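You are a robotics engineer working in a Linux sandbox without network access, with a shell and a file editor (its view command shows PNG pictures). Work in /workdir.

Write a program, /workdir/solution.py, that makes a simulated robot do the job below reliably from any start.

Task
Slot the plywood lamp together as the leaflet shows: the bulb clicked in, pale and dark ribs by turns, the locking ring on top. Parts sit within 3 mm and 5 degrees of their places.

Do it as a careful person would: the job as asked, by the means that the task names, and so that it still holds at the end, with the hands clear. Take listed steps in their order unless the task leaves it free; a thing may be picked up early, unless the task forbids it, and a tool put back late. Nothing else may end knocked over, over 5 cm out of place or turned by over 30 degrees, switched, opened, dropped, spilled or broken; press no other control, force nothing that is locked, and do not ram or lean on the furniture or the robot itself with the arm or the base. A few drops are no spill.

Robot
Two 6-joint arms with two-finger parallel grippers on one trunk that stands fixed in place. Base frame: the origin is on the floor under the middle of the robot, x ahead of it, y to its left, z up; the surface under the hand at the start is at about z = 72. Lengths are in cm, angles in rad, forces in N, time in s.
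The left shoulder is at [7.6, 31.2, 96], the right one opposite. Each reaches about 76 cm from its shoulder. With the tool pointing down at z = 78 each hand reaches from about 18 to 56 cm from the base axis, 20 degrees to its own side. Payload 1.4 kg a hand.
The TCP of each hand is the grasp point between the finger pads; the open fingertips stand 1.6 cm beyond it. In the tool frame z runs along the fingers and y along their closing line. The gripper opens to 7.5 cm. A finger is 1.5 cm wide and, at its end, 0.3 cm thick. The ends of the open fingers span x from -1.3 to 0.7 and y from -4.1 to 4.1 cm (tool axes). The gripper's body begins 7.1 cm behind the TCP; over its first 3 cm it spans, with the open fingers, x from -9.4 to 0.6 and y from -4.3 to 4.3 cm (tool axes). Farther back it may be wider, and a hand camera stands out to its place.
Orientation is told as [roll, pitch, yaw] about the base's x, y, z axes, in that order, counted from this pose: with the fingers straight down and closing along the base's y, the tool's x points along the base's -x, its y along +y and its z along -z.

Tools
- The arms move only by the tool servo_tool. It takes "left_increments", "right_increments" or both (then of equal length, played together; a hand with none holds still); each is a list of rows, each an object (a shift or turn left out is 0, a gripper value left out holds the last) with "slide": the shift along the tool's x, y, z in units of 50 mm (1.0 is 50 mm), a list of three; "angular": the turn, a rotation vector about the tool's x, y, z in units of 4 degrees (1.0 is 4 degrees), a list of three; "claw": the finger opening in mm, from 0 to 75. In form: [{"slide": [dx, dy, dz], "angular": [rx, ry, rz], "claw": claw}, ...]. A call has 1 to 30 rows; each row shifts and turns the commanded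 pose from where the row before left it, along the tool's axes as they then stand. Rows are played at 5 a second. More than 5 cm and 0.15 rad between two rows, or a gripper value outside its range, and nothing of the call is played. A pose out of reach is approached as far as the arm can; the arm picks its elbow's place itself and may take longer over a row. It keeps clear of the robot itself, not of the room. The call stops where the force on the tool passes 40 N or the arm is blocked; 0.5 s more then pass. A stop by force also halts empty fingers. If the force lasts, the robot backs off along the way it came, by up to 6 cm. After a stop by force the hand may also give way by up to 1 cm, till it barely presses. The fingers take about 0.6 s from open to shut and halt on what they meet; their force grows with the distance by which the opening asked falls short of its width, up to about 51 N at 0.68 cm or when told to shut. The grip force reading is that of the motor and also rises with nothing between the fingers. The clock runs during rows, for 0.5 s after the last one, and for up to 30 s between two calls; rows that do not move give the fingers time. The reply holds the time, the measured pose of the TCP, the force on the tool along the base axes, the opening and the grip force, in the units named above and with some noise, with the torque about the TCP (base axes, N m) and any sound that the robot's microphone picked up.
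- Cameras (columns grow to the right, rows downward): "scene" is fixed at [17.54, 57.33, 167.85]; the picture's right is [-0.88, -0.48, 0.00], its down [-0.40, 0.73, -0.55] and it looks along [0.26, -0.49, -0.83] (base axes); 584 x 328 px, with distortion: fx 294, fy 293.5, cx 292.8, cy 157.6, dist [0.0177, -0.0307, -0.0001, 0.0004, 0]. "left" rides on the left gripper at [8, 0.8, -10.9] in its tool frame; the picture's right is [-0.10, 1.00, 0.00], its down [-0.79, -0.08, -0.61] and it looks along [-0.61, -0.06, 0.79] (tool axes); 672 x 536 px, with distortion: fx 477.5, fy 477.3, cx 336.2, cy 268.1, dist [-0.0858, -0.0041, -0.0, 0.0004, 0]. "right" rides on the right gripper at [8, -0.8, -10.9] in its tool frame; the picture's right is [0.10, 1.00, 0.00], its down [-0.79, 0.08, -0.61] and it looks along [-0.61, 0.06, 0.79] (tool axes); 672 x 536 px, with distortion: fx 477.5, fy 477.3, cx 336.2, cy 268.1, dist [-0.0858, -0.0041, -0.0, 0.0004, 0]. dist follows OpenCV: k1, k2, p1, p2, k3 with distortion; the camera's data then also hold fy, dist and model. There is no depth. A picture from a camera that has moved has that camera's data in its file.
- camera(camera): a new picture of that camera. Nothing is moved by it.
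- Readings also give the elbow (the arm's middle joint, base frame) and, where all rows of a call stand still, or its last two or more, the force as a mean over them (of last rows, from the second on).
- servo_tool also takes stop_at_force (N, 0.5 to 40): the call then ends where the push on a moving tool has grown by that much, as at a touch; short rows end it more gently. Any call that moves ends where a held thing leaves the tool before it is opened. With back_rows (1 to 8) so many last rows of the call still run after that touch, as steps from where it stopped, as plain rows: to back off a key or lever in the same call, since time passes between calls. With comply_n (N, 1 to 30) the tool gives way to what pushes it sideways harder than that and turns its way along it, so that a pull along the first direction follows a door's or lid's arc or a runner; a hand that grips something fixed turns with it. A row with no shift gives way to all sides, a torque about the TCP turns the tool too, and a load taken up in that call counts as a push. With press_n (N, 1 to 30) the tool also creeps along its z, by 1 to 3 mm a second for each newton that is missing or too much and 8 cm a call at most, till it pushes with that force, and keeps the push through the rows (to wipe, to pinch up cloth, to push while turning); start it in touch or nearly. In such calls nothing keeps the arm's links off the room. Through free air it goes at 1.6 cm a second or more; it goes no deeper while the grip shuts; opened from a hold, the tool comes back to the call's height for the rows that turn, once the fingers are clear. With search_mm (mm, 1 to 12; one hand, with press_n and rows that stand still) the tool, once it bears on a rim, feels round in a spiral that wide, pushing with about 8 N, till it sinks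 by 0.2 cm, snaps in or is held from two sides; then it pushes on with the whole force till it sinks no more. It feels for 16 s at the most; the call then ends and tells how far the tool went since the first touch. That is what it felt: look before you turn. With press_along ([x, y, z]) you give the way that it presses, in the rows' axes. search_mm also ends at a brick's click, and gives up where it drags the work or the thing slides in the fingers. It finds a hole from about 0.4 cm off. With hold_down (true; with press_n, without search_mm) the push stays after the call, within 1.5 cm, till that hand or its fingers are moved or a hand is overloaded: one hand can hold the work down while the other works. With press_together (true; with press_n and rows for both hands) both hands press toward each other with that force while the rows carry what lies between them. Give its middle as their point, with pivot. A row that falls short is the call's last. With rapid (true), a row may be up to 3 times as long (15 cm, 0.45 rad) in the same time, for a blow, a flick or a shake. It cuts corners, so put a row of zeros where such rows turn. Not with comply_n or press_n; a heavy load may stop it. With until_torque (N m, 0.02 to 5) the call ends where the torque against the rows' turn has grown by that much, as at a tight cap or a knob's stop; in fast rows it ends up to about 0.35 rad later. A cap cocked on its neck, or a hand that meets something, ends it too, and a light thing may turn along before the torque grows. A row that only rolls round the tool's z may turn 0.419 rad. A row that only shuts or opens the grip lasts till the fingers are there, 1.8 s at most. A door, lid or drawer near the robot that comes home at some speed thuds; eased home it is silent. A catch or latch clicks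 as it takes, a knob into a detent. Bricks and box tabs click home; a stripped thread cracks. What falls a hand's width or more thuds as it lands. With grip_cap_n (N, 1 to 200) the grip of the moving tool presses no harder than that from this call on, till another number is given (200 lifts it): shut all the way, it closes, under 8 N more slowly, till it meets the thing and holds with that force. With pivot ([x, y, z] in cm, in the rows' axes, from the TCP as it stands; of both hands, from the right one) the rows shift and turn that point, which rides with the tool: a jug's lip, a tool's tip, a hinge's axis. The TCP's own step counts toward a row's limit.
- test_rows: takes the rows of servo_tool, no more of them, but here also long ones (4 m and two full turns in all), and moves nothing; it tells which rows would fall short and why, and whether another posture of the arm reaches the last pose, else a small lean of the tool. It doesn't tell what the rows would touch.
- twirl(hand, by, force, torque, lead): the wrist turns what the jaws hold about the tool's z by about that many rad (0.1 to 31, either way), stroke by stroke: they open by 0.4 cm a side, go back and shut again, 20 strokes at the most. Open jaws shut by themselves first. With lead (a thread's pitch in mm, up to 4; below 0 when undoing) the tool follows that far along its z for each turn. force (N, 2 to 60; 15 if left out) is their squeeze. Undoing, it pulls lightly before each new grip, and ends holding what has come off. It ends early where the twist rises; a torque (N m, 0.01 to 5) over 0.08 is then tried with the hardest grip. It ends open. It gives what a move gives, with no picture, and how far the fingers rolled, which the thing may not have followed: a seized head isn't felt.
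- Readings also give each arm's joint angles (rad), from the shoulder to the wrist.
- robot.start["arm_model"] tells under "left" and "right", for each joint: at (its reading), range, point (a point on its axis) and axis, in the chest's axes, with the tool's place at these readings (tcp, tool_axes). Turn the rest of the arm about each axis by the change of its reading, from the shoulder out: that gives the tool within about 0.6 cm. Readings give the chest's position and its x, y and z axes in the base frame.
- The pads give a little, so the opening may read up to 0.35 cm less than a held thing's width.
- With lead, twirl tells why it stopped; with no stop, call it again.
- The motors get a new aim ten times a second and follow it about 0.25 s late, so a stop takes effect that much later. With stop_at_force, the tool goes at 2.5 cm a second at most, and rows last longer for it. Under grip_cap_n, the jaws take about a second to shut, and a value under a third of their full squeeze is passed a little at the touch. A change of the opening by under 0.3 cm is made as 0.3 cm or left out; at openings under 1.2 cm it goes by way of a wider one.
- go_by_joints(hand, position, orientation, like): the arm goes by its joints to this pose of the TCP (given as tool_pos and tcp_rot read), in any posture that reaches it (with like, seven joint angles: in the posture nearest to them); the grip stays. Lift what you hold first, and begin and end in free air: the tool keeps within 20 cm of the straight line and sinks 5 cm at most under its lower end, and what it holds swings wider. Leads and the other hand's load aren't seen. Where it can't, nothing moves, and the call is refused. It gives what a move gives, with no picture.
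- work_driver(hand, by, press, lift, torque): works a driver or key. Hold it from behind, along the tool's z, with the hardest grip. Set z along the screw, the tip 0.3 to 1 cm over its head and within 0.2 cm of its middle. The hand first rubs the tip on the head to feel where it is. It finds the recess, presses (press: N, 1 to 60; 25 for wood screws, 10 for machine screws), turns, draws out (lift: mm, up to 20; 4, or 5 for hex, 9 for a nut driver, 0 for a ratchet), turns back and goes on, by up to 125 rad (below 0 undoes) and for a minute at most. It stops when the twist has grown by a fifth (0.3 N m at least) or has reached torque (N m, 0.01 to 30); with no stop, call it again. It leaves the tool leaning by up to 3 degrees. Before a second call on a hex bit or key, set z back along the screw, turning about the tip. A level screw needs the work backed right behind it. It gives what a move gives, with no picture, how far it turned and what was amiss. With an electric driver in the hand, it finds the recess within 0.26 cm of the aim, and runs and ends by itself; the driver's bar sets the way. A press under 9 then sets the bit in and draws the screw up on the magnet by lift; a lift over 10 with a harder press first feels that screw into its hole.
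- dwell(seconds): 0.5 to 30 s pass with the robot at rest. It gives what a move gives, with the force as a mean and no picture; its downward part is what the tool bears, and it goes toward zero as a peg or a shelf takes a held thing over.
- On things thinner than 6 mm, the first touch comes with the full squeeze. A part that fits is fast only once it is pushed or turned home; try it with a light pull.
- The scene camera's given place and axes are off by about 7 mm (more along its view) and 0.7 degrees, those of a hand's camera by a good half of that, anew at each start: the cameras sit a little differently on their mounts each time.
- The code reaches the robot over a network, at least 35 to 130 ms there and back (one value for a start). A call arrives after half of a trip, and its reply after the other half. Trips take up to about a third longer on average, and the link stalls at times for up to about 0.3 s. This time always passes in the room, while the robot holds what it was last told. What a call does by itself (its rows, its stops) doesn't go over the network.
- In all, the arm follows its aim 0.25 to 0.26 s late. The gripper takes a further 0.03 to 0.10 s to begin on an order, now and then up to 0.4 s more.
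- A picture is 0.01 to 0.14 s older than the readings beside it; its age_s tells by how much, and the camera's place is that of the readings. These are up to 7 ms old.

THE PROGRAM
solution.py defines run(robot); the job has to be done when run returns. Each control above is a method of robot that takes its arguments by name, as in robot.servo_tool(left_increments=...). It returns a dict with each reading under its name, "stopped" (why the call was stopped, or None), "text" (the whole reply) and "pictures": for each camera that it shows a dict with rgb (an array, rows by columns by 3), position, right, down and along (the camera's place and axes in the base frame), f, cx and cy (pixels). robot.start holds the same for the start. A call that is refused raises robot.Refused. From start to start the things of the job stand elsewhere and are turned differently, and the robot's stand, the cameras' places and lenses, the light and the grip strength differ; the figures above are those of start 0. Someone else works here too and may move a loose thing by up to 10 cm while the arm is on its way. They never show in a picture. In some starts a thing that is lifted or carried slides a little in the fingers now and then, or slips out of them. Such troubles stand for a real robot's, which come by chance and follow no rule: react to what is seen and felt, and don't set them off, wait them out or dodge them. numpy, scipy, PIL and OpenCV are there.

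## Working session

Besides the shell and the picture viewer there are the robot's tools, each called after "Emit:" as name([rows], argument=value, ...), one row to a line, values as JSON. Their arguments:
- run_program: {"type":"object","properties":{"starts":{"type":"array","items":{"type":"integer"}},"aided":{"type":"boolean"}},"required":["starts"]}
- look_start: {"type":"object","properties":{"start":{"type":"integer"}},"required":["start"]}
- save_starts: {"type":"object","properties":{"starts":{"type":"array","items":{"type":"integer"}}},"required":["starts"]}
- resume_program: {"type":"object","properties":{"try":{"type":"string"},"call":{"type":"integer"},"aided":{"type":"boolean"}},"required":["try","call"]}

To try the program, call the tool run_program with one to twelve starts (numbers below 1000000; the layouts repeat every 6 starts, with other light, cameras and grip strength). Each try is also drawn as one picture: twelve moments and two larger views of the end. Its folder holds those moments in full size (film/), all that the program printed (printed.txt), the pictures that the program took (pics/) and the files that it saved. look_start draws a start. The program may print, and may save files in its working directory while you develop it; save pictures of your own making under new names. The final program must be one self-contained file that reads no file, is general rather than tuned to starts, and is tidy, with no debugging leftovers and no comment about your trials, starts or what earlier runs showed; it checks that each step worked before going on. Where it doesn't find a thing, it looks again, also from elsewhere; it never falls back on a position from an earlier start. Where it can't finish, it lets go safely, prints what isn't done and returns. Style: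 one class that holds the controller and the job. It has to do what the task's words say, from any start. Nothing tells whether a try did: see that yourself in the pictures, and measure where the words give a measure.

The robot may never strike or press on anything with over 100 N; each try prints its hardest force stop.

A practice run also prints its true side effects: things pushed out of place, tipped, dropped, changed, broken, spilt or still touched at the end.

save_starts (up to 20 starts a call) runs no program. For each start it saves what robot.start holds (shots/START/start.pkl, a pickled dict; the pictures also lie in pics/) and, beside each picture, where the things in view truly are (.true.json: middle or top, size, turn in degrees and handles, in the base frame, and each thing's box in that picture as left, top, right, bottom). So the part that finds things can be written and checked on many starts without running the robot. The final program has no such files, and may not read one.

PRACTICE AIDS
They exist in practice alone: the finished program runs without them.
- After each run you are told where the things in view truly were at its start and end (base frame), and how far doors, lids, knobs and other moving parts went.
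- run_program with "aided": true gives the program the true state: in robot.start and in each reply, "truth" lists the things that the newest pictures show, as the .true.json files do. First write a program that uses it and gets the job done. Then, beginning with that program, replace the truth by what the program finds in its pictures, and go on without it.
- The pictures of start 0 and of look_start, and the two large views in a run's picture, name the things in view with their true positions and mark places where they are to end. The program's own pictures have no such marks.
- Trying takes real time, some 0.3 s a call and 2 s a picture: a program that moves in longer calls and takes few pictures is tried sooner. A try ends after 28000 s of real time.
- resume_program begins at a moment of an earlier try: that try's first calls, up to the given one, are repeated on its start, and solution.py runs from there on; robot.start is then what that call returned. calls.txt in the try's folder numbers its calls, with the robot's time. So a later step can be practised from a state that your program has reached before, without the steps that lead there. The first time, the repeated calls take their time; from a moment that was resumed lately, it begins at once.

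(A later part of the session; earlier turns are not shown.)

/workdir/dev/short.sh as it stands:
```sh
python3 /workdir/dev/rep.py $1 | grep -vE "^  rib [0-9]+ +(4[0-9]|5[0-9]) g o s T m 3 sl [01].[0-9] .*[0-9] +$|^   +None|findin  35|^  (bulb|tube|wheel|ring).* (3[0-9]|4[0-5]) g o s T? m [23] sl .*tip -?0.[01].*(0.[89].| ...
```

```bash
cd /workdir && cat dev/p5_job.py
```

```text
    # -------------------------------------------------------------- finding

    def shoulder_bearing(self, hand, pose):
        return bearing(pose[:3, 3] - self.chain[hand].points[0])

    @staticmethod
    def is_sure(kind, result, share=0.75):
        return result.share > share and result.hits >= kind.least

    def survey(self, kind, views):
        """Note the best find of a part in any of the views, anywhere within reach."""
        finds = []
        for view in views:
            result = self.locate(view, kind.outline, shift(45, 0, kind.level), kind.slack, 50, kind.yaws)
            if self.is_sure(kind, result) and 22 < result.pose[0, 3] < 72:
                finds.append(result)
                if result.share > 0.9:
                    break
        if finds:
            self.loose[kind.name] = max(finds, key=lambda result: result.hits * result.share).pose

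    def look_at(self, hand, target, distance):
        """A view of a spot on the table from above all parts; None if the hand cannot get there."""
        yaw = self.shoulder_bearing(hand, pose_of(target))
        for tilt in (25, 35) if target[0] > 48 else (8, 20):
            goal = self.viewpoint(hand, target, yaw, tilt, distance)
            if self.reaches(hand, self.route(hand, goal)):
                self.go(hand, goal, 7.5)
                return self.look(hand)
        return None

    def sweep(self, kind):
        """Look over the whole table for a part."""
        for hand in HANDS[::-1]:
            self.park(OTHER[hand])
            for x, y in ((33, 15), (37, 32), (56, 25), (58, 6), (44, 14), (32, 0)):
                view = self.look_at(hand, np.array([x, y * SIDE[hand], TABLE]), 36)
                self.survey(kind, [view] if view else [])
                if kind.name in self.loose:
                    return
        raise Trouble(f"the {kind.name} is not to be found")

    def find(self, hand, kind):
        """Look for a part where it was last seen, then all round there; returns the view that shows it, or None."""
        last = upright(self.loose.pop(kind.name), kind.level)
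        across = heading(self.shoulder_bearing(hand, last) + 90)
        for aside, distance in ((0, 28), (0, 38), (9, 36), (-9, 36)):
            view = self.look_at(hand, np.r_[last[:2, 3], (TABLE + kind.level) / 2] + aside * across, distance)
            result = view and self.locate(view, kind.outline, last, kind.slack, 14, kind.yaws)
            if view and self.is_sure(kind, result):
                self.loose[kind.name] = result.pose
                return view
        return None

    def find_rack(self, hand):
        """Find the rack on a hand's side and how pale its ribs are."""
        side = SIDE[hand]
        for yaw in (0, 22, -22):
            self.go(hand, tool_at((33, 29 * side, CLEAR + 4), yaw * side, 22), 7.5)
            view = self.look(hand)
            result = self.locate(view, rack_outline, shift(60, 28 * side, RIB.level) @ spin(180), RIB.slack, 25, range(-39, 40, 3))
            if result.share > 0.65 and result.hits > 80:
                faces = np.vstack([carry(result.pose @ rack_place(k), np.linspace((7.3, 0, 1), (8.5, 0, 9), 9)) for k in range(6)])
                board = carry(result.pose, np.linspace((9.9, -10, 0), (9.9, 10, 0), 20))
                face, wood = (np.percentile(shades(view, BRIGHT, points), 70) for points in (faces, board))
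                self.racks[hand] = SimpleNamespace(pose=result.pose, ribs=list(range(6))[::-side], paleness=face / wood)
                return
        raise Trouble(f"no rack is to be found on the {hand}")

    def locate_rack(self, indices, view, guess, radius, yaws=(0,)):
        """Fit a rack to a view, each of its ribs upright or leaning in its slot."""
        ribs = {k: rack_place(k) for k in indices}
        outline = partial(rack_outline, ribs=ribs)
        pose = self.locate(view, partial(outline, height=2.5), guess, RIB.slack, radius, yaws).pose
        for k in ribs:
            fits = [fit([view], rib_outline, pose @ ribs[k] @ spin(lean, EX), (0.03, 0.05, 0.03, 0.7, 0.1, 0.1), (5, 3, 2))
                    for lean in (0, 2.4, -2.4)]
            ribs[k] = inverse(pose) @ max(fits, key=lambda result: result.hits).pose
        return self.locate(view, outline, pose, RIB.slack)

    def obstacles(self, but=None):
        """Points of the racks, their ribs and the loose parts."""
        points = [carry(pose, np.vstack(KINDS[name].solids)) for name, pose in self.loose.items() if name != but]
        for rack in self.racks.values():
            points += [carry(rack.pose, np.linspace((x, -RACK_END, 0), (x, RACK_END, 0), 9)) for x in (RACK_BACK, RACK_FRONT)]
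            points += [carry(rack.pose @ rack_place(k), np.vstack(RIB_SOLIDS)) for k in rack.ribs]
        return np.vstack(points)

    def lamp_points(self):
        pieces = [cylinder(*piece) for piece in [(FOOT_RADIUS, -FOOT_HEIGHT, 0)] + self.core]
        return carry(self.foot, np.vstack(pieces + [carry(spin(30 * k), np.vstack(RIB_SOLIDS)) for k in self.slots]))

    def locate_lamp(self, view, guess, radius, yaws=(0,)):
        return self.locate(view, lambda eye: lamp_outline(eye, self.slots, self.core), guess, (1, 1, 1, 1, 1, 2), radius, yaws)

    def see_foot(self, view, solids=(), radius=1.2):
        """The foot's pose as this view shows it."""
        view = covered(view, solids)
        for radius, yaws in ((radius, (0,) if radius < 2 else (-6, 0, 6)), (12, range(-12, 13, 6))):
            result = self.locate_lamp(view, self.foot, radius, yaws)
            if result.share > 0.48 and result.hits > 45:
                self.foot = upright(result.pose, TABLE + FOOT_HEIGHT)
                return result.pose
        raise Trouble("the lamp's foot is not to be seen")

    def post_watch(self, hand, yaw=55, height=8):
        """Send a hand to where it sees the whole lamp and, from the side, the other hand's work."""
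        goal = self.viewpoint(hand, self.foot[:3, 3] + height * EZ, -yaw * SIDE[hand], 25, 37, 28)
        if np.linalg.norm(gap(self.aim(hand), goal) * [1, 1, 1, 30, 30, 30]) > 1.5:
            self.go(hand, goal, 7.5)

    def visible(self, outline_of, inside):
        """An outline without what the lamp hides of a part that has the pose `inside` in the foot's frame."""
        def outline(eye):
            points = outline_of(eye)
            return points[in_sight(carry(inside, points[:, :3]), carry(inside, eye), self.slots, self.core)]
        return outline

    def measure(self, hand, kind, held):
        """The foot's pose and the held part's pose in the tool's frame, from one or both hands' cameras."""
        def merit(result):
            moved = gap(tool, result.pose @ inverse(held))
            return result.score - 22 * min(np.linalg.norm(moved[:3]), 0.6) - 57 * np.linalg.norm(moved[3:])

        tool, foot, views = self.tool(hand), self.foot, [self.look(hand)] if kind.own_view else []
        for post in kind.posts:
            self.post_watch(OTHER[hand], *post)
            views.append(self.look(OTHER[hand]))
        self.watched = views[-1]
        solids = [carry(shift(z=-slide) @ tool @ held, solid) for solid in kind.solids for slide in (0, 0.6)]
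        for view in views:
            seen = self.see_foot(view, solids)
            foot = seen if view.hand == hand else foot
            view.pose = foot @ inverse(seen) @ view.pose
        held = flat_on_pads(held) if kind is RIB else held
        outline = self.visible(kind.held_outline, inverse(foot) @ tool @ held)
        for pitches, slides in (((0, 4, -4), (0, 0.5, 1, -0.4)), (range(-12, 13, 3), np.arange(-1, 3, 0.5))):
            guesses = [shift(z=-slide) @ tool @ spin(pitch, EY) @ held for pitch in pitches for slide in slides]
            results = [fit(views, outline, guess, kind.held_slack, (10, 6, 4, 3, 2)) for guess in guesses]
            best = max(results, key=merit)
            if best.share > 0.52:
                break
        if best.share < 0.35 or not self.holds(hand, kind):
            raise Trouble(f"the {kind.name} is not in the fingers as it was")
        return foot, inverse(tool) @ best.pose

    def inspect(self, hand, kind, seat, posts=None):
        """How a part lies off its seat in the lamp, as a pose in the seat's frame."""
        outline = self.visible(lambda eye: any_edge(kind.outline(eye)), seat)
        leans = (0, 3, 6) if kind is RIB else (0,)
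        starts = [seat @ shift(z=height) @ spin(lean, EY) for height in (0, 0.7, 1.4) for lean in leans]
        for post in posts or (kind.posts[-1], (70, 9), (35, 9)):
            self.post_watch(hand, *post)
            view = self.look(hand)
            with suppress(Trouble):
                foot = self.see_foot(view, [carry(self.foot @ start, solid) for start in starts for solid in kind.solids])
                results = [fit([view], outline, foot @ start, (0.5, 0.5, 0.5, 2, 2, kind.slack[5])) for start in starts]
                best = max(results, key=lambda result: result.score)
                if self.is_sure(kind, best, 0.6):
                    return inverse(foot @ seat) @ best.pose
        raise Trouble(f"the {kind.name} is not in its place")

    # -------------------------------------------------------------- picking

    def choose_grip(self, hand, kind, pose, view):
        """The tool's pose in a round part's frame that is easy to reach and keeps clear of other things."""
        points = np.vstack([self.obstacles(kind.name), self.lamp_points()])
        if kind is RING:  # the bars of its stand show as wood beside its rim
            beside = carry(pose, np.vstack([arc(radius, -RING_THICKNESS, np.arange(0, 360, 3), 1)[:, :3] for radius in (5.8, 9.2)]))
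            warmth = shades(view, WARM, beside)
            points = np.vstack([points, beside[warmth > np.percentile(warmth, 30) + 25]])
        mirror = np.diag([1, SIDE[hand], 1, 1])
        natural = self.shoulder_bearing(hand, pose) - bearing(pose[:2, 0])
        choices = []
        for aside in range(-70, 71, 7):
            grip = spin(natural + aside) @ mirror @ kind.grip @ mirror
            poses = [pose @ grip @ shift(z=-5), pose @ grip]
            room = min(clearance([carry(tool, solid) for solid in hand_solids(kind.opening)], points) for tool in poses)
            choices.append((min(room, 2.5) + 4 * min(self.margin(hand, poses[1]), 0.25) - abs(aside) / 100, grip, poses))
        for _, grip, poses in sorted(choices, key=lambda choice: -choice[0]):
            if self.reaches(hand, self.route(hand, poses[0]) + poses[1:]):
                return grip
        raise Trouble(f"the {kind.name} is out of reach")

    def grasp(self, hand, kind, see, pose, grip):
        """Close in on a thing, looking on the way, and grip; returns its pose in the tool's frame or None."""
        self.go(hand, pose @ grip @ shift(z=-5), kind.opening)
        for stages in ((-3.7, -2.5, -1, 0), (0, 0)):
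            result = see(self.look(hand), pose, 1.0)
            if not self.is_sure(kind, result, 0.55):
                break
            pose = result.pose
            self.approach(hand, [pose @ grip @ shift(z=back) for back in stages], 1.0)
        else:
            self.grip(hand, 0)
            if self.holds(hand, kind):
                self.load = SimpleNamespace(hand=hand, kind=kind, trail=[self.tool(hand)])
                return inverse(self.tool(hand)) @ pose
            self.grip(hand, kind.opening)
        self.follow(hand, [pose @ grip @ shift(z=-5)], 1.5)
        return None

    def holds(self, hand, kind):
        return abs(self.opening(hand) - kind.width) < min(0.45, 0.55 * kind.width)

    def pick(self, kind):
        """Grasp a loose part with the hand on its side; returns that hand and the part's pose in the tool's frame."""
        def see(view, guess, radius):
            return self.locate(view, kind.outline, guess, kind.slack, radius)

        for _ in range(4):
            if kind.name not in self.loose:
                self.sweep(kind)
            hand = "left" if self.loose[kind.name][1, 3] > 3 else "right"
            self.park(OTHER[hand])
            view = self.find(hand, kind)
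            if view:
                pose = self.loose[kind.name]
                held = self.grasp(hand, kind, see, pose, self.choose_grip(hand, kind, pose, view))
                if held is not None:
                    return hand, held
        raise Trouble(f"the {kind.name} cannot be grasped")

    def convey(self, hand, path, step=2.0):
        """Carry the held part along a path, and remember the way back."""
        self.follow(hand, path, step)
        self.load.trail += path

    def release(self):
        """Open the fingers and draw them back; from a rib on the level, so that they cannot drag it up."""
        hand, kind, self.load = self.load.hand, self.load.kind, None
        self.grip(hand, 3.4 if kind is BULB else kind.opening)  # beside the bulb the fingers stand in the foot's recess
        self.follow(hand, [self.tool(hand) @ (shift(2.7, 0, -2.4) if kind is RIB else shift(z=-5))], 1.0)

    def let_go(self):
        """Free the hand: a part that is not fitted goes back along its way and is set down where it was picked."""
        if self.load is None:
            return
        hand, kind, trail = self.load.hand, self.load.kind, self.load.trail
        if trail and self.holds(hand, kind):
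            self.move(hand, [raised(self.tool(hand), trail[-1][2, 3])] + trail[:0:-1], 1.5, rest=1)
            self.move(hand, trail[:1], 0.3, 1.5, rest=1, stop_at_force=8)
        self.release()

    # -------------------------------------------------------------- fitting

    def seek(self, hand, kind, place, goal):
        """Set the held part down over its `place` and rub it about; True once it has begun to sink in."""
        tip, touch = carry(place, kind.tip) + kind.depth * EZ, shift(z=kind.depth) @ goal

        def sunk():
            return (tip - carry(self.tool(hand) @ inverse(touch), tip))[2]

        def bearing_on(sway):
            sway = place[:3, :3] @ sway
            spot = pose_of(0.15 * sway - (0.15 + max(sunk(), 0)) * EZ) @ touch
            return self.pushing(hand, spot, tip, 1.2 * sway - kind.push * EZ)

        self.creep(hand, [shift(z=-0.15) @ touch, bearing_on(0 * EZ)], 0.25)
        for stroke in kind.strokes:
            if sunk() > 0.5:
                break
            self.creep(hand, [bearing_on(sway) for sway in stroke], 0.3)
        return sunk() > 0.5

    def press(self, hand, tip, goal, forces):
        """Push down at `tip`, harder and harder until something clicks, then relax; True if it clicked."""
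        clicked = False
        for force in forces:
            height = (carry(self.tool(hand) @ inverse(goal), tip) - tip)[2]
            self.creep(hand, [self.pushing(hand, shift(z=max(height - 0.4, 0)) @ goal, tip, -force * EZ)], 0.6, 2.0)
            clicked = "snap" in self.reply["text"]
            if clicked:
                break
        self.creep(hand, [self.tool(hand)], 1.0, 3.0)
< truncated lines 277-352 >
... in np.arange(-15, 15, 0.5)), key=merit)

    def slide_foot(self, hand, held):
        """Slide the foot to its work place by the clicked bulb, and press that home again."""
        start = self.tool(hand)
        goal = pose_of(self.work_place(self.rib_hands()[0]) - self.foot[:3, 3]) @ start
        if np.linalg.norm((goal - start)[:2, 3]) < 1.2:
            return
        for force in (4.5, 6, 7, 8, 9):
            travel = np.r_[(goal - self.tool(hand))[:2, 3], 0]
            if np.linalg.norm(travel) > 0.8:
                point, push = carry(self.tool(hand) @ held, FOOT_HEIGHT * EZ), force * heading(bearing(travel)) - EZ
                self.creep(hand, [self.pushing(hand, pose, point, push) for pose in (pose_of(-travel) @ goal, goal)], 0.5)
        self.press(hand, carry(self.tool(hand) @ held, BULB.tip), self.tool(hand), (15, 26))
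        self.foot = shift(*(self.tool(hand) - start)[:2, 3]) @ self.foot

    def free_slots(self, hand):
        """The empty slots that are for this hand's ribs."""
        odd = hand != self.rib_hands()[0]
        return [k for k in range(12) if k not in self.slots and (not self.slots or (k - self.slots[0]) % 2 == odd)]

    def slot_bearing(self, hand, slot):
        """Bearing of a slot from the lamp's axis, counted toward the hand's side."""
        return SIDE[hand] * bearing((self.foot @ spin(30 * slot))[:2, 0]) % 360

    def take_rib(self, hand):
        """Grasp the next rib in the rack; returns its pose in the tool's frame."""
        rack = self.racks[hand]
        place, see = rack_place(rack.ribs[0]), partial(self.locate_rack, rack.ribs)
        for radius, distance in ((5, 28), (12, 36), (12, 42), (12, 32)):
            rib = upright(rack.pose @ place, RIB.level)
            self.go(hand, self.viewpoint(hand, carry(rib, [8, 0, 4]), bearing(-rib[:2, 0]), 28, distance), 7.5)
            result = see(self.look(hand), upright(rack.pose, RIB.level), radius, (0,) if radius < 6 else range(-24, 25, 4))
            if self.is_sure(RIB, result, 0.64):
                rack.pose = result.pose
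                held = self.grasp(hand, RIB, see, rack.pose, place @ RIB.grip)
                if held is not None:
                    return held @ place
        raise Trouble("a rib cannot be taken from its rack")

    def draw_rib(self, hand, held):
        """Lift the grasped rib out of its slot; if the light rack hangs on, set that down and wiggle the rib out."""
        rack, start = self.racks[hand], self.tool(hand)
        place, tab = rack_place(rack.ribs[0]), start @ held @ pose_of(RIB.tip)
        outline = partial(rack_outline, ribs={k: rack_place(k) for k in rack.ribs[1:]})
        for lean, wiggle in ((0, 0), (2, 1), (3.5, 2)):
            leant = spin(lean * np.sign(place[1, 3]), EX)  # so that the rack's far end stays on the table
            strokes = [shift(z=0.3 * k) @ leant @ spin(wiggle * (-1) ** k) for k in range(7)] + [shift(z=2.2)]
            self.creep(hand, [tab @ stroke @ inverse(tab) @ start for stroke in strokes], 0.4)
            view = covered(self.look(hand), [carry(self.tool(hand) @ held, solid) for solid in RIB.solids])
            hanging = [self.tool(hand) @ held @ spin(sag, EX) @ inverse(place) for sag in range(-8, 9, 2)]
            best = max((fit([view], outline, guess, (0.3, 0.3, 0.4, 2, 2, 2)) for guess in [rack.pose] + hanging),
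                       key=lambda result: result.score)
            if best.share < 0.6 or (best.pose @ place - rack.pose @ place)[2, 3] < 1.0:
                return
            self.creep(hand, [start], 0.4)
        raise Trouble("a rib sticks in its rack")

    def bring_rib(self, hand, held, seat):
        """Carry a rib from over its rack round the lamp until it hovers just outside its slot."""
        side = SIDE[hand]
        lifted = upright(self.tool(hand) @ held, self.foot[2, 3] + RIB.hover + 1)
        first = inverse(self.foot @ seat) @ lifted @ shift(6.3)
        edge = carry(first, [5.2, 0, 0])
        knots = np.linspace((np.hypot(*edge[:2]), bearing(edge), bearing(first[:2, 0]), 1), (11.5, -30 * side, -20 * side, 1), 4)
        knots = [*knots, (10.2, -12 * side, -8 * side, 0.7), (7.8, 10 * side, 0, 0), (7.7, 2 * side, 0, 0)]
        path = [self.foot @ seat @ pose_of(radius * heading(angle) + (RIB.hover + height) * EZ) @ spin(yaw) @ shift(-5.2)
                for radius, angle, yaw, height in knots]
        self.convey(hand, [rib @ inverse(held) for rib in [lifted] + path])

    def see_wheel(self, view, foot, seat):
        """The wheel's pose in a rib's seat, x toward that rib's notch; None if it does not show."""
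        level = seat @ shift(z=WHEEL.seat)
        wheel = fit([view], self.visible(wheel_outline, level), foot @ level, (0.3, 0.3, 0.2, 1, 1, 3), (14, 8, 5, 3, 2))
        return inverse(foot @ seat) @ wheel.pose if self.is_sure(WHEEL, wheel, 0.6) else None

    def see_notch(self, foot, seat):
        wheel = self.see_wheel(self.watched, foot, seat)
        return None if wheel is None else carry(wheel, [5.9, 0, 0])

    def enter_notch(self, hand, held, upright_seat):
        """Move a hovering rib inward into the wheel's notch; returns a fresh measure and its seat, leant toward it.

        The rib always comes from the same side, so that the play in the arm's first joint stays taken up."""
        side, seat = SIDE[hand], upright_seat
        for aside in (0, 0, 0, -0.2, 0.2, -0.2, 0.2, 0):
            foot, held = self.measure(hand, RIB, held)
            notch = self.see_notch(foot, upright_seat)
            if notch is not None:
                lean = (np.clip(notch[1], -0.5, 0.5) + side * aside) / notch[2]
                seat = upright_seat @ spin(-np.degrees(lean), EX) @ shift(0.06)
            out, across = carry(inverse(foot @ seat) @ self.tool(hand) @ held, [6.9, 0, 0])[:2] - [6.9, 0]
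            if -0.2 < side * across < 0.9 and out < 3.5:
                stages = ((2.1, 0, 2.9), (1.6, 0, 2.7), (0.8, 0, 2.55), (0.1, 0, 2.4))
                self.approach(hand, [foot @ seat @ shift(*stage) @ inverse(held) for stage in stages])
                foot, held = self.measure(hand, RIB, held)
                notch = self.see_notch(foot, upright_seat)
                if notch is not None and notch[0] > 5.5:
                    return foot, held, seat
            stages = ((2.6, 0, 3), (2.6, 1.4 * side, 3), (2.5, 0.3 * side, 3))
            self.follow(hand, [foot @ seat @ shift(*stage) @ inverse(held) for stage in stages], 0.8)
        raise Trouble("a rib does not go into the wheel's notch")

    def next_stand(self, hand, slot):
        """The foot's pose for the next rib, or after the last one as near to its first pose as the hand can turn it."""
        side, now = SIDE[hand], self.slot_bearing(hand, slot)
        for worker in self.rib_hands():
            if self.racks[worker].ribs:
                turns = [wrap(SIDE[worker] * (WORK_BEARING - self.slot_bearing(worker, k))) for k in self.free_slots(worker)]
                turn_by = min(turns, key=lambda by: abs(now + side * by - (WORK_BEARING - 35)))
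                return pose_of(self.work_place(worker)) @ spin(bearing(self.foot[:2, 0]) + turn_by)
        back = side * wrap(bearing(self.first_foot[:2, 0]) - bearing(self.foot[:2, 0]))
        turn_by = side * (np.clip(now + back, WORK_BEARING - 60, WORK_BEARING - 14) - now)
        return pose_of(self.first_foot[:3, 3]) @ spin(bearing(self.foot[:2, 0]) + turn_by)

    def swing(self, hand, held, target):
        """Turn and slide the lamp to a new stand by the rib that the hand has just fitted."""
        slack = 1.0 if len(self.slots) < 12 else 2.2
        for _ in range(3):
            centre, tool = self.foot[:3, 3], self.tool(hand)
            travel, turn_by = target[:3, 3] - centre, wrap(bearing(target[:2, 0]) - bearing(self.foot[:2, 0]))
            if np.linalg.norm(travel) < 1.3 * slack and abs(turn_by) < 4.5 * slack:
                return
            shares = np.linspace(0, 1, int(abs(turn_by) / 8) + 3)[1:]
            motions = [pose_of(centre + share * travel - 0.15 * EZ) @ spin(share * turn_by) @ pose_of(-centre) for share in shares]
            twisted = pose_of(tool[:3, 3]) @ spin(np.clip(turn_by, -5.5, 5.5)) @ pose_of(axes=tool[:3, :3])  # the grip yields
            self.creep(hand, [motion @ twisted for motion in motions] + [motions[-1] @ tool], 0.9, 3.0)
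            self.press(hand, carry(self.tool(hand) @ held, RIB.tip), self.tool(hand), (3,))
            self.foot = target
            self.see_foot(self.look(hand), [carry(self.tool(hand) @ held, solid) for solid in RIB.solids], 2.5)

    def untwist(self, hand, seat):
        """Lean the held rib until the wheel, which every swing twists, stands true over the foot."""
        self.post_watch(OTHER[hand])
        for _ in range(6):
            view = self.look(OTHER[hand])
            wheel = self.see_wheel(view, self.see_foot(view), seat)
            if wheel is None or abs(bearing(wheel[:2, 0])) < 1.3:
                return
            place = self.foot @ seat
            self.follow(hand, [place @ spin(0.45 * bearing(wheel[:2, 0]), EX) @ inverse(place) @ self.aim(hand)], 0.2, 0.6)

    def leave_rib(self, hand, held, seat):
        """Open the fingers and centre them on the fitted rib, so that they go without dragging it."""
        self.grip(hand, RIB.opening)
        foot = self.see_foot(self.look(hand), [carry(self.foot @ seat, solid) for solid in RIB.solids])
        self.approach(hand, [foot @ seat @ inverse(held)] * 2)
        self.release()

    def fit_rib(self, shade):
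        """Fit the next pale (0) or dark (1) rib, and turn the lamp for the one after it."""
        hand = self.rib_hands()[shade]
        self.post_watch(OTHER[hand])
        slot = min(self.free_slots(hand), key=lambda k: abs(self.slot_bearing(hand, k) - (WORK_BEARING - 11)))
        held = self.take_rib(hand)
        self.draw_rib(hand, held)
        self.bring_rib(hand, held, spin(30 * slot))
        held = self.insert(hand, RIB, *self.enter_notch(hand, held, spin(30 * slot)))
        self.slots.append(slot)
        self.racks[hand].ribs.pop(0)
        self.unchecked = hand, slot
        self.swing(hand, held, self.next_stand(hand, slot))
        self.untwist(hand, spin(30 * slot))
        self.leave_rib(hand, held, spin(30 * slot))

    def check_rib(self, hand, slot):
        """Look at the rib that was let go last; while it stands proud or leans out, take it again and sink it."""
        seat, self.slots = spin(30 * slot), [k for k in self.slots if k != slot]
        edge_on = 180 - self.slot_bearing(hand, slot)  # from this bearing the rib's height does not show
        posts = [(yaw, 8) for yaw in (55, 80, 40, 88, 30) if abs(yaw - edge_on) > 22]
        for _ in range(3):
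            off = self.inspect(hand, RIB, seat, posts)
            if carry(off, RIB.tip)[2] < RIB.tip[2] + 0.35 and carry(off, [6, 0, 17])[0] < 6.45:
                self.slots.append(slot)
                self.unchecked = None
                return
            held = self.grasp(hand, RIB, self.locate_lamp, self.foot, seat @ off @ RIB.grip)
            if held is not None:
                self.load.trail = []
                self.leave_rib(hand, self.insert(hand, RIB, *self.measure(hand, RIB, held @ seat @ off), seat), seat)
        raise Trouble("a rib does not stay in its slot")

    # -------------------------------------------------------------- the ring

    def lay_ring(self):
        """Pinch the ring by its rim and let it go round the ribs' tips, the fingers between two of them."""
        hand, held = self.pick(RING)
        pinch = carry(inverse(held), [0, 0, 0.5])
        seat = self.bring(hand, RING, held, shift(z=RING.seat) @ spin(15 - bearing(pinch)))
        for heights in ((4.4, 3.6, 2.8), (2.2, 1.6, 1.0, 0.4)):
            foot, held = self.measure(hand, RING, held)
            self.approach(hand, [shift(z=height) @ foot @ seat @ inverse(held) for height in heights])
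        del self.loose[RING.name]
        self.load = None
        self.grip(hand, RING.width + 0.7)
        self.follow(hand, [shift(z=5) @ self.tool(hand)], 0.7)
        self.seat_ring(hand)
        self.fitted.append(RING.name)

    def seat_ring(self, hand):
        """Check that the ring lies on the ribs' shoulders, and press it down with shut fingers where it stands proud."""
        seat, rim = shift(z=RING.seat), arc((RING_INNER + RING_OUTER) / 2, 0, np.arange(15, 360, 30), 1)[:, :3]
        for force, limit in ((3, 0.25), (5, 0.28), (8, 0.3), (12, 0.35), (12, 0.4)):
            self.park(hand)
            spots = carry(self.inspect(OTHER[hand], RING, seat), rim)
            if spots[:, 2].max() < limit:
                return
            spot = carry(self.foot @ seat, spots[spots[:, 2].argmax()])
            goal = tool_at(spot, self.shoulder_bearing(hand, self.foot), 39) @ shift(-0.6, 0, -1.62)
            self.go(hand, shift(z=3) @ goal, 0)
            self.approach(hand, [shift(z=height) @ goal for height in (1.5, 0.6, 0)])
            self.press(hand, spot, goal, (force / 2, force))
        raise Trouble("the ring does not go down")

    # -------------------------------------------------------------- the job

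    def prepare(self):
        views = self.calibrate()
        for hand in HANDS:
            self.find_rack(hand)
        for kind in KINDS.values():
            self.survey(kind, views)
            if kind.name not in self.loose:
                self.sweep(kind)

    def steps_left(self):
        """The leaflet's steps that are not done yet, each with its name."""
        steps = [] if len(self.racks) == 2 else [("finding the parts", self.prepare)]
        steps += [(kind.name, partial(self.fit_core, kind)) for kind in (BULB, TUBE, WHEEL) if kind.name not in self.fitted]
        steps += [("checking a rib", partial(self.check_rib, *self.unchecked))] if self.unchecked else []
        steps += [(f"rib {k + 1}", partial(self.fit_rib, k // 6)) for k in range(len(self.slots), 12)]
        return steps + [(RING.name, self.lay_ring)] * (RING.name not in self.fitted)

    def build(self):
        """Do the steps in order, each again after a trouble, and leave the hands empty and clear."""
        troubles = 0
        while self.steps_left() and troubles < 5:
            name, step = self.steps_left()[0]
            try:
                step()
            except (Trouble, self.robot.Refused) as trouble:
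                print(f"{name}: {trouble}")
                troubles += 1
                with suppress(Trouble, self.robot.Refused):
                    self.let_go()
        for hand in sorted(HANDS, key=lambda hand: -self.tool(hand)[2, 3]):
            with suppress(Trouble, self.robot.Refused):
                self.park(hand)
        left = ", ".join(name for name, _ in self.steps_left())
        print(f"Not done: {left}." if left else "The lamp is built.")


def run(robot):
    LampBuilder(robot).build()
```

Emit:
run_program(starts=[55,56,57,58,59,60])

```text
start 55: the program ran to its end; ended at 1266 s after 904 calls; force stops 0; side effects: none; picture: runs/034_start55/film.png
truly, at the start (base frame, cm): lamp foot middle [42.8, -1.0, 73.2], turned -86.0 degrees; diffuser tube middle [62.9, -3.8, 80.0], turned -103.0 degrees; notched wheel middle [34.6, -29.9, 73.7], turned -59.0 degrees; pale rib middle [53.6, 30.5, 81.9], turned -156.0 degrees; pale rib middle [55.1, 27.2, 81.9], turned -156.0 degrees; pale rib middle [56.6, 23.9, 81.9], turned -156.0 degrees; pale rib middle [58.1, 20.6, 81.9], turned -156.0 degrees; pale rib middle [59.6, 17.4, 81.9], turned -156.0 degrees; pale rib middle [61.0, 14.1, 81.9], turned -156.0 degrees; dark rib middle [51.0, -25.6, 81.9], turned -179.0 degrees; dark rib middle [51.1, -29.2, 81.9], turned -179.0 degrees; dark rib middle [51.2, -32.8, 81.9], turned -179.0 degrees; dark rib middle [51.3, -36.4, 81.9], turned -179.0 degrees; dark rib middle [51.3, -40.0, 81.9], turned -179.0 degrees; dark rib middle [51.4, -43.6, 81.9], turned -179.0 degrees; locking ring middle [37.2, 22.1, 73.3], turned -102.0 degrees
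truly, at the end (base frame, cm): lamp foot middle [44.2, -1.6, 73.2], turned -87.0 degrees; diffuser tube middle [44.2, -1.6, 81.0], turned -103.0 degrees; notched wheel middle [44.2, -1.6, 89.9], turned -28.0 degrees; pale rib middle [43.9, 6.2, 82.5], turned 92.0 degrees; pale rib middle [50.8, 2.5, 82.5], turned 32.0 degrees; pale rib middle [51.1, -5.2, 82.5], turned -28.0 degrees; pale rib middle [44.6, -9.3, 82.5], turned -87.0 degrees; pale rib middle [37.7, -5.7, 82.4], turned -147.0 degrees; pale rib middle [37.4, 2.0, 82.5], turned 152.0 degrees; dark rib middle [36.5, -1.9, 82.5], turned -178.0 degrees; dark rib middle [40.1, 5.0, 82.4], turned 122.0 degrees; dark rib middle [47.8, 5.3, 82.5], turned 62.0 degrees; dark rib middle [51.9, -1.3, 82.5], turned 3.0 degrees; dark rib middle [48.4, -8.1, 82.5], turned -58.0 degrees; dark rib middle [40.6, -8.4, 82.5], turned -117.0 degrees; locking ring middle [44.3, -1.5, 90.5], turned -66.0 degrees
The lamp is built.

start 56: the program ran to its end; ended at 1115 s after 830 calls; force stops 0; side effects: none; picture: runs/034_start56/film.png
truly, at the start (base frame, cm): lamp foot middle [43.5, -2.8, 73.2], turned -83.0 degrees; diffuser tube middle [58.9, -13.8, 80.0], turned -105.0 degrees; notched wheel middle [37.0, -30.2, 73.7], turned -76.0 degrees; pale rib middle [52.9, 31.2, 81.9], turned -161.0 degrees; pale rib middle [54.1, 27.8, 81.9], turned -161.0 degrees; pale rib middle [55.3, 24.4, 81.9], turned -161.0 degrees; pale rib middle [56.5, 20.9, 81.9], turned -161.0 degrees; pale rib middle [57.6, 17.5, 81.9], turned -161.0 degrees; pale rib middle [58.8, 14.1, 81.9], turned -161.0 degrees; dark rib middle [50.6, -27.1, 81.9], turned -162.0 degrees; dark rib middle [51.7, -30.5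, 81.9], turned -162.0 degrees; dark rib middle [52.8, -33.9, 81.9], turned -162.0 degrees; dark rib middle [53.9, -37.3, 81.9], turned -162.0 degrees; dark rib middle [55.0, -40.8, 81.9], turned -162.0 degrees; dark rib middle [56.1, -44.2, 81.9], turned -162.0 degrees; locking ring middle [37.5, 23.8, 73.3], turned -94.0 degrees
truly, at the end (base frame, cm): lamp foot middle [44.4, -3.2, 73.2], turned -85.0 degrees; diffuser tube middle [44.3, -3.2, 81.0], turned -102.0 degrees; notched wheel middle [44.4, -3.2, 89.9], turned -56.0 degrees; pale rib middle [43.8, 4.5, 82.5], turned 94.0 degrees; pale rib middle [50.7, 1.2, 82.5], turned 35.0 degrees; pale rib middle [51.3, -6.5, 82.5], turned -25.0 degrees; pale rib middle [45.0, -10.9, 82.5], turned -85.0 degrees; pale rib middle [38.0, -7.6, 82.5], turned -145.0 degrees; pale rib middle [37.4, 0.1, 82.5], turned 154.0 degrees; dark rib middle [36.7, -3.8, 82.5], turned -176.0 degrees; dark rib middle [40.0, 3.2, 82.5], turned 124.0 degrees; dark rib middle [47.7, 3.7, 82.5], turned 64.0 degrees; dark rib middle [52.0, -2.6, 82.5], turned 5.0 degrees; dark rib middle [48.7, -9.6, 82.5], turned -55.0 degrees; dark rib middle [41.1, -10.2, 82.5], turned -114.0 degrees; locking ring middle [44.4, -3.1, 90.5], turned -26.0 degrees
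The lamp is built.

start 57: the program ran to its end; ended at 1228 s after 890 calls; force stops 0; side effects: none; picture: runs/034_start57/film.png
truly, at the start (base frame, cm): lamp foot middle [39.6, -4.5, 73.2], turned -92.0 degrees; diffuser tube middle [56.6, -9.0, 80.0], turned -60.0 degrees; notched wheel middle [37.9, -30.1, 73.7], turned -91.0 degrees; pale rib middle [53.7, 33.8, 81.9], turned 175.0 degrees; pale rib middle [53.5, 30.3, 81.9], turned 175.0 degrees; pale rib middle [53.2, 26.7, 81.9], turned 175.0 degrees; pale rib middle [52.9, 23.1, 81.9], turned 175.0 degrees; pale rib middle [52.6, 19.5, 81.9], turned 175.0 degrees; pale rib middle [52.3, 15.9, 81.9], turned 175.0 degrees; dark rib middle [49.7, -20.3, 81.9], turned -175.0 degrees; dark rib middle [50.0, -23.9, 81.9], turned -175.0 degrees; dark rib middle [50.3, -27.5, 81.9], turned -175.0 degrees; dark rib middle [50.7, -31.1, 81.9], turned -175.0 degrees; dark rib middle [51.0, -34.7, 81.9], turned -175.0 degrees; dark rib middle [51.4, -38.2, 81.9], turned -175.0 degrees; locking ring middle [38.2, 24.6, 73.3], turned -91.0 degrees
truly, at the end (base frame, cm): lamp foot middle [41.6, -5.7, 73.2], turned -94.0 degrees; diffuser tube middle [41.6, -5.7, 81.0], turned -35.0 degrees; notched wheel middle [41.6, -5.8, 89.9], turned -65.0 degrees; pale rib middle [42.2, 2.0, 82.5], turned 85.0 degrees; pale rib middle [48.6, -2.4, 82.5], turned 25.0 degrees; pale rib middle [48.0, -10.2, 82.5], turned -35.0 degrees; pale rib middle [41.0, -13.5, 82.5], turned -94.0 degrees; pale rib middle [34.7, -9.1, 82.5], turned -154.0 degrees; pale rib middle [35.2, -1.4, 82.4], turned 146.0 degrees; dark rib middle [33.9, -5.1, 82.4], turned 176.0 degrees; dark rib middle [38.3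, 1.2, 82.4], turned 116.0 degrees; dark rib middle [46.0, 0.6, 82.5], turned 55.0 degrees; dark rib middle [49.3, -6.4, 82.5], turned -5.0 degrees; dark rib middle [44.9, -12.7, 82.5], turned -64.0 degrees; dark rib middle [37.3, -12.1, 82.5], turned -124.0 degrees; locking ring middle [41.7, -5.7, 90.5], turned -34.0 degrees
The lamp is built.

start 58: the program ran to its end; ended at 1143 s after 844 calls; force stops 0; side effects: none; picture: runs/034_start58/film.png
truly, at the start (base frame, cm): lamp foot middle [43.3, -3.1, 73.2], turned -104.0 degrees; diffuser tube middle [61.4, -14.8, 80.0], turned -124.0 degrees; notched wheel middle [35.2, -29.4, 73.7], turned -87.0 degrees; pale rib middle [52.7, 33.1, 81.9], turned -171.0 degrees; pale rib middle [53.3, 29.6, 81.9], turned -171.0 degrees; pale rib middle [53.8, 26.0, 81.9], turned -171.0 degrees; pale rib middle [54.4, 22.5, 81.9], turned -171.0 degrees; pale rib middle [55.0, 18.9, 81.9], turned -171.0 degrees; pale rib middle [55.6, 15.4, 81.9], turned -171.0 degrees; dark rib middle [50.1, -24.8, 81.9], turned -177.0 degrees; dark rib middle [50.3, -28.4, 81.9], turned -177.0 degrees; dark rib middle [50.5, -32.0, 81.9], turned -177.0 degrees; dark rib middle [50.6, -35.6, 81.9], turned -177.0 degrees; dark rib middle [50.8, -39.1, 81.9], turned -177.0 degrees; dark rib middle [51.0, -42.7, 81.9], turned -177.0 degrees; locking ring middle [35.8, 20.5, 73.3], turned -83.0 degrees
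truly, at the end (base frame, cm): lamp foot middle [45.1, -4.4, 73.2], turned -108.0 degrees; diffuser tube middle [45.1, -4.3, 81.0], turned -83.0 degrees; notched wheel middle [45.1, -4.4, 89.9], turned -48.0 degrees; pale rib middle [47.5, 3.0, 82.5], turned 72.0 degrees; pale rib middle [52.6, -2.8, 82.4], turned 12.0 degrees; pale rib middle [50.2, -10.1, 82.5], turned -48.0 degrees; pale rib middle [42.7, -11.7, 82.4], turned -108.0 degrees; pale rib middle [37.6, -6.0, 82.4], turned -168.0 degrees; pale rib middle [39.9, 1.4, 82.4], turned 132.0 degrees; dark rib middle [37.7, -2.0, 82.4], turned 162.0 degrees; dark rib middle [43.5, 3.2, 82.4], turned 101.0 degrees; dark rib middle [50.8, 0.8, 82.4], turned 42.0 degrees; dark rib middle [52.4, -6.8, 82.4], turned -18.0 degrees; dark rib middle [46.7, -11.9, 82.4], turned -78.0 degrees; dark rib middle [39.4, -9.6, 82.4], turned -137.0 degrees; locking ring middle [45.1, -4.3, 90.5], turned -8.0 degrees
wheel: the right hand did not get to its goal (stopped in row 6 (right hand): the held thing left the tool; the commanded pose is now the measured one)
The lamp is built.

start 59: the program ran to its end; ended at 1136 s after 822 calls; force stops 0; side effects: none; picture: runs/034_start59/film.png
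truly, at the start (base frame, cm): lamp foot middle [41.2, -2.1, 73.2], turned -101.0 degrees; diffuser tube middle [59.6, -2.8, 80.0], turned -73.0 degrees; notched wheel middle [38.5, -34.1, 73.7], turned -84.0 degrees; pale rib middle [54.3, 34.9, 81.9], turned -179.0 degrees; pale rib middle [54.4, 31.3, 81.9], turned -179.0 degrees; pale rib middle [54.5, 27.7, 81.9], turned -179.0 degrees; pale rib middle [54.6, 24.1, 81.9], turned -179.0 degrees; pale rib middle [54.7, 20.5, 81.9], turned -179.0 degrees; pale rib middle [54.8, 16.9, 81.9], turned -179.0 degrees; dark rib middle [50.0, -24.3, 81.9], turned -180.0 degrees; dark rib middle [50.1, -27.9, 81.9], turned -180.0 degrees; dark rib middle [50.1, -31.5, 81.9], turned -180.0 degrees; dark rib middle [50.1, -35.1, 81.9], turned -180.0 degrees; dark rib middle [50.1, -38.7, 81.9], turned -180.0 degrees; dark rib middle [50.2, -42.3, 81.9], turned -180.0 degrees; locking ring middle [39.9, 22.3, 73.3], turned -78.0 degrees
truly, at the end (base frame, cm): lamp foot middle [42.9, -2.5, 73.2], turned -103.0 degrees; diffuser tube middle [42.9, -2.5, 81.0], turned -57.0 degrees; notched wheel middle [42.9, -2.5, 89.9], turned -42.0 degrees; pale rib middle [44.6, 5.0, 82.4], turned 77.0 degrees; pale rib middle [50.3, -0.2, 82.4], turned 17.0 degrees; pale rib middle [48.5, -7.8, 82.4], turned -43.0 degrees; pale rib middle [41.2, -10.0, 82.5], turned -103.0 degrees; pale rib middle [35.5, -4.8, 82.4], turned -163.0 degrees; pale rib middle [37.2, 2.7, 82.4], turned 137.0 degrees; dark rib middle [35.4, -0.8, 82.4], turned 167.0 degrees; dark rib middle [40.6, 4.9, 82.4], turned 107.0 degrees; dark rib middle [48.1, 3.2, 82.4], turned 47.0 degrees; dark rib middle [50.4, -4.2, 82.4], turned -13.0 degrees; dark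 rib middle [45.2, -9.9, 82.5], turned -73.0 degrees; dark rib middle [37.6, -8.2, 82.4], turned -133.0 degrees; locking ring middle [42.9, -2.4, 90.5], turned -41.0 degrees
The lamp is built.

start 60: the program ran to its end; ended at 1135 s after 823 calls; force stops 0; side effects: none; picture: runs/034_start60/film.png
truly, at the start (base frame, cm): lamp foot middle [43.8, -4.6, 73.2], turned -92.0 degrees; diffuser tube middle [62.9, -6.5, 80.0], turned -101.0 degrees; notched wheel middle [36.1, -30.0, 73.7], turned -76.0 degrees; pale rib middle [56.8, 34.2, 81.9], turned 167.0 degrees; pale rib middle [55.9, 30.7, 81.9], turned 167.0 degrees; pale rib middle [55.1, 27.2, 81.9], turned 167.0 degrees; pale rib middle [54.3, 23.7, 81.9], turned 167.0 degrees; pale rib middle [53.5, 20.2, 81.9], turned 167.0 degrees; pale rib middle [52.7, 16.7, 81.9], turned 167.0 degrees; dark rib middle [51.6, -22.4, 81.9], turned -172.0 degrees; dark rib middle [52.2, -25.9, 81.9], turned -172.0 degrees; dark rib middle [52.7, -29.5, 81.9], turned -172.0 degrees; dark rib middle [53.2, -33.0, 81.9], turned -172.0 degrees; dark rib middle [54.2, -40.2, 81.9], turned -172.0 degrees; locking ring middle [34.5, 20.9, 73.3], turned -83.0 degrees; lamp bulb middle [30.7, -11.8, 74.3], turned -89.0 degrees
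truly, at the end (base frame, cm): lamp foot middle [45.0, -5.7, 73.2], turned -96.0 degrees; diffuser tube middle [45.1, -5.7, 81.0], turned -105.0 degrees; notched wheel middle [45.0, -5.7, 89.9], turned -38.0 degrees; pale rib middle [45.9, 2.0, 82.5], turned 84.0 degrees; pale rib middle [51.2, -10.3, 82.5], turned -36.0 degrees; pale rib middle [44.1, -13.4, 82.5], turned -96.0 degrees; pale rib middle [37.9, -8.8, 82.5], turned -156.0 degrees; pale rib middle [38.8, -1.1, 82.5], turned 144.0 degrees; dark rib middle [37.4, -4.8, 82.5], turned 174.0 degrees; dark rib middle [42.0, 1.4, 82.5], turned 113.0 degrees; dark rib middle [49.7, 0.5, 82.5], turned 54.0 degrees; dark rib middle [52.7, -6.6, 82.5], turned -6.0 degrees; dark rib middle [48.1, -12.8, 82.5], turned -66.0 degrees; dark rib middle [40.5, -11.9, 82.5], turned -125.0 degrees; locking ring middle [45.0, -5.6, 90.5], turned -30.0 degrees; ring rest middle [34.5, 20.9, 72.5], turned -83.0 degrees
The lamp is built.
```

```bash
cd /workdir && sh dev/short.sh 034 | head -80; for s in 55 56 57 58 59 60; do echo S$s; grep "gap " runs/034_start$s/log.txt | tail -4; done
```

```text
034_start55
  bulb 4  55 g xo s T m 2 sl 0.3 sh 0.85 z 0.73  tip 0.13 2c 0.98
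  tube 4  87 g o s FFT m 4 sl 0.2 sh 0.67 z 16.61  tip -0.17 1c 0.85
  checki  3 g  s  m 0   tip -0.20 3c 0.89
  rib 10  56 g o s T m 5 sl 0.2 sh 0.47 z -0.14 -0.5 -1.2 -0.6 -2.3 -0.3 
  checki  3 g  s  m 0   tip -0.27 3c 0.90
  rib 11  62 g o s TT m 5 sl 0.8 sh 0.49 z 0.07 -0.1 -1.4 -1.4 -0.8 
  checki  3 g  s  m 0   tip -0.25 3c 0.89
  checki  3 g  s  m 0   tip -0.21 3c 0.83
034_start56
  tube 4  62 g o s FT m 3 sl 0.2 sh 0.80 z 16.39  tip -0.11 1c 0.99
034_start57
  bulb 4  46 g o s T m 2 sl 0.2 sh 0.82 z 0.75  tip -0.09 2c 0.98
  tube 4  62 g o s FT m 3 sl 0.1 sh 0.80 z 16.80  tip -0.13 1c 0.95
  rib 6   71 g o s FFT m 5 sl 0.1 sh 0.71 z 0.02 0.7 0.8 1.1 
  rib 7   81 g o s FFT m 5 sl 0.2 sh 0.66 z 0.16 1.3 1.0 1.0  NONE
034_start58
  wheel   None g o s  m 0    TROUBLE stopped left the
  wheel   53 g o s T m 3 sl 0.2 sh 0.99 z 15.22 -0.0 0.1 -0.1 -0.1 tip 0.00 1c 0.98
  rib 12  62 g o s FT m 4 sl 1.1 sh 0.66 z -0.03 -0.1 0.2 -2.5 -1.9 -0.1 
034_start59
  bulb 4  46 g o s T m 2 sl 0.2 sh 0.84 z 1.07  tip -0.05 2c 0.96
  tube 4  61 g o s FT m 3 sl 0.2 sh 0.84 z 16.52  tip -0.11 1c 0.98
034_start60
  rib 8   56 g o s T m 3 sl 0.2 sh 0.63 z 0.11 0.6 -0.2 -2.2  NONE
  checki  3 g  s  m 0   tip 0.22 3c 0.94
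S55
   gap open 809 [0.04 0.04 0.06] [-0.13  0.02 -0.12  0.34  0.28  0.01]
   gap centred 812 [0.08 0.06 0.08] [-0.13  0.05  0.05 -0.26 -0.06 -0.38]
   gap open 864 [-0.02 -0.02  0.12] [-0.05 -0.   -0.18  0.82  0.63 -0.5 ]
   gap centred 867 [0.32 0.3  0.33] [ 0.13  0.31  0.02 -0.18  0.09 -0.41]
S56
   gap open 738 [-0.   -0.   -0.04] [-0.06  0.02 -0.14 -0.2   0.2   0.17]
   gap centred 741 [-0.08 -0.09 -0.06] [-0.08 -0.05 -0.08 -0.07 -0.04 -0.13]
   gap open 790 [0.05 0.1  0.07] [-0.15  0.08 -0.12  1.13  0.55  0.92]
   gap centred 793 [0.21 0.19 0.25] [-0.09  0.21  0.01 -0.09 -0.19 -0.41]
S57
   gap open 796 [-0.12 -0.12 -0.16] [-0.09 -0.04 -0.03  0.04  0.45  0.34]
   gap centred 799 [0.01 0.01 0.02] [-0.05  0.09  0.11 -0.09  0.08 -0.1 ]
   gap open 850 [-0.08 -0.08 -0.07] [-0.02  0.01 -0.1   0.21 -0.    0.13]
   gap centred 853 [-0.07 -0.08 -0.06] [-0.09  0.01 -0.04 -0.03  0.12 -0.12]
S58
   gap open 739 [-0.   -0.01  0.06] [ 0.03  0.04 -0.11  0.19 -0.52 -0.35]
   gap centred 742 [-0.28 -0.28 -0.22] [-0.05 -0.23 -0.19  0.28  0.24 -0.22]
   gap open 804 [-0.02  0.01  0.06] [-0.09  0.03 -0.09  0.82  1.65  0.14]
   gap centred 807 [0.05 0.04 0.06] [ 0.17  0.06 -0.01 -0.3   0.11 -0.3 ]
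S59
   gap open 728 [0.03 0.01 0.02] [-0.12  0.02 -0.09 -0.49  0.27 -0.41]
   gap centred 731 [0.19 0.2  0.11] [ 0.07  0.19  0.13 -0.15  0.09  0.45]
   gap open 782 [0.04 0.05 0.16] [-0.21  0.06  0.15  0.56  2.13 -0.36]
   gap centred 785 [0.1  0.1  0.14] [-0.07  0.1   0.04 -0.08 -0.18 -0.31]
S60
   gap open 734 [0.16 0.17 0.15] [ 0.01  0.13 -0.05  0.11  0.21  0.14]
   gap centred 737 [-0.01  0.    0.  ] [-0.18 -0.04 -0.15  0.16 -0.02  0.08]
   gap open 783 [0.08 0.12 0.07] [ 0.01  0.07 -0.04  0.89  0.58  0.89]
   gap centred 786 [ 0.   -0.01  0.01] [-0.15 -0.05  0.05 -0.3  -0.32 -0.4 ]
```

```bash
cd /workdir/dev && sec(){ awk "/===== $2 /{f=1;next} /=====/{f=0} f" ../runs/$1/log.txt; }; sec 034_start58 wheel | cut -c1-220 | head -90
```

```text
  grasp wheel 133 yaw -2 [ 0.06  0.06  0.06 -0.26  0.02  0.03] 2.03
  134  r at [ 32.62 -30.71  85.34] lag [0. 0. 0. 0. 0. 0.] F [-2.4, -0.9, -1.0] w 0.0 stopped in row 6 (right hand): the held thing left the tool; the commanded pose is now the 
TROUBLE 134 the right hand did not get to its goal (stopped in row 6 (right hand): the held thing left the tool; the commanded pose is now the measured one)
  foot [ 43.26  -4.84  74.4  -18.94]
  grasp wheel 152 yaw 4 [ 0.03 -0.05  0.02 -0.16  0.09 -0.07] 2.03
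   measure wheel 155 [-0.21 -0.1   0.01  0.17  0.03 -0.03] 151 1.0 in foot [-0.25 -0.4  19.14  0.09 -0.31 -0.45] 
   measure wheel 159 [-0.03  0.04 -0.01  0.09  0.09  0.1 ] 143 0.99 in foot [ 0.    0.14 17.37  0.16  0.2   0.2 ] 
    > 162 before [-0.01  0.02  0.92  0.09  0.2   0.02] [1.4, 0.3, -1.2]
    > 163  [-0.18  0.06  0.11  0.09  0.43 -0.08] [-0.2, 0.4, -0.3]
   seek wheel True
    > 164  [-0.11 -0.02 -0.03  0.09  0.21 -0.06] [0.2, 1.7, 6.1]
    > 165  [-0.17  0.01 -0.08 -0.    0.08 -0.01] [-0.6, 0.0, 2.1]
    > 166  [-0.12 -0.02  0.04 -0.08 -0.08 -0.06] [-0.5, -0.9, -0.3]
   measure wheel 167 [ 0.03 -0.04 -0.02 -0.04 -0.06 -0.1 ] 137 0.99 in foot [-0.07  0.03 15.22 -0.15 -0.07 -0.16] 
  inspect wheel 171 [-0.07  0.02  0.   -0.08 -0.03 -0.14] tip 0.00 1 calls [(179, 0.98), (99, 0.54)] 
  foot [ 43.22  -4.89  74.4  -19.  ]
MARK wheel call 171
```

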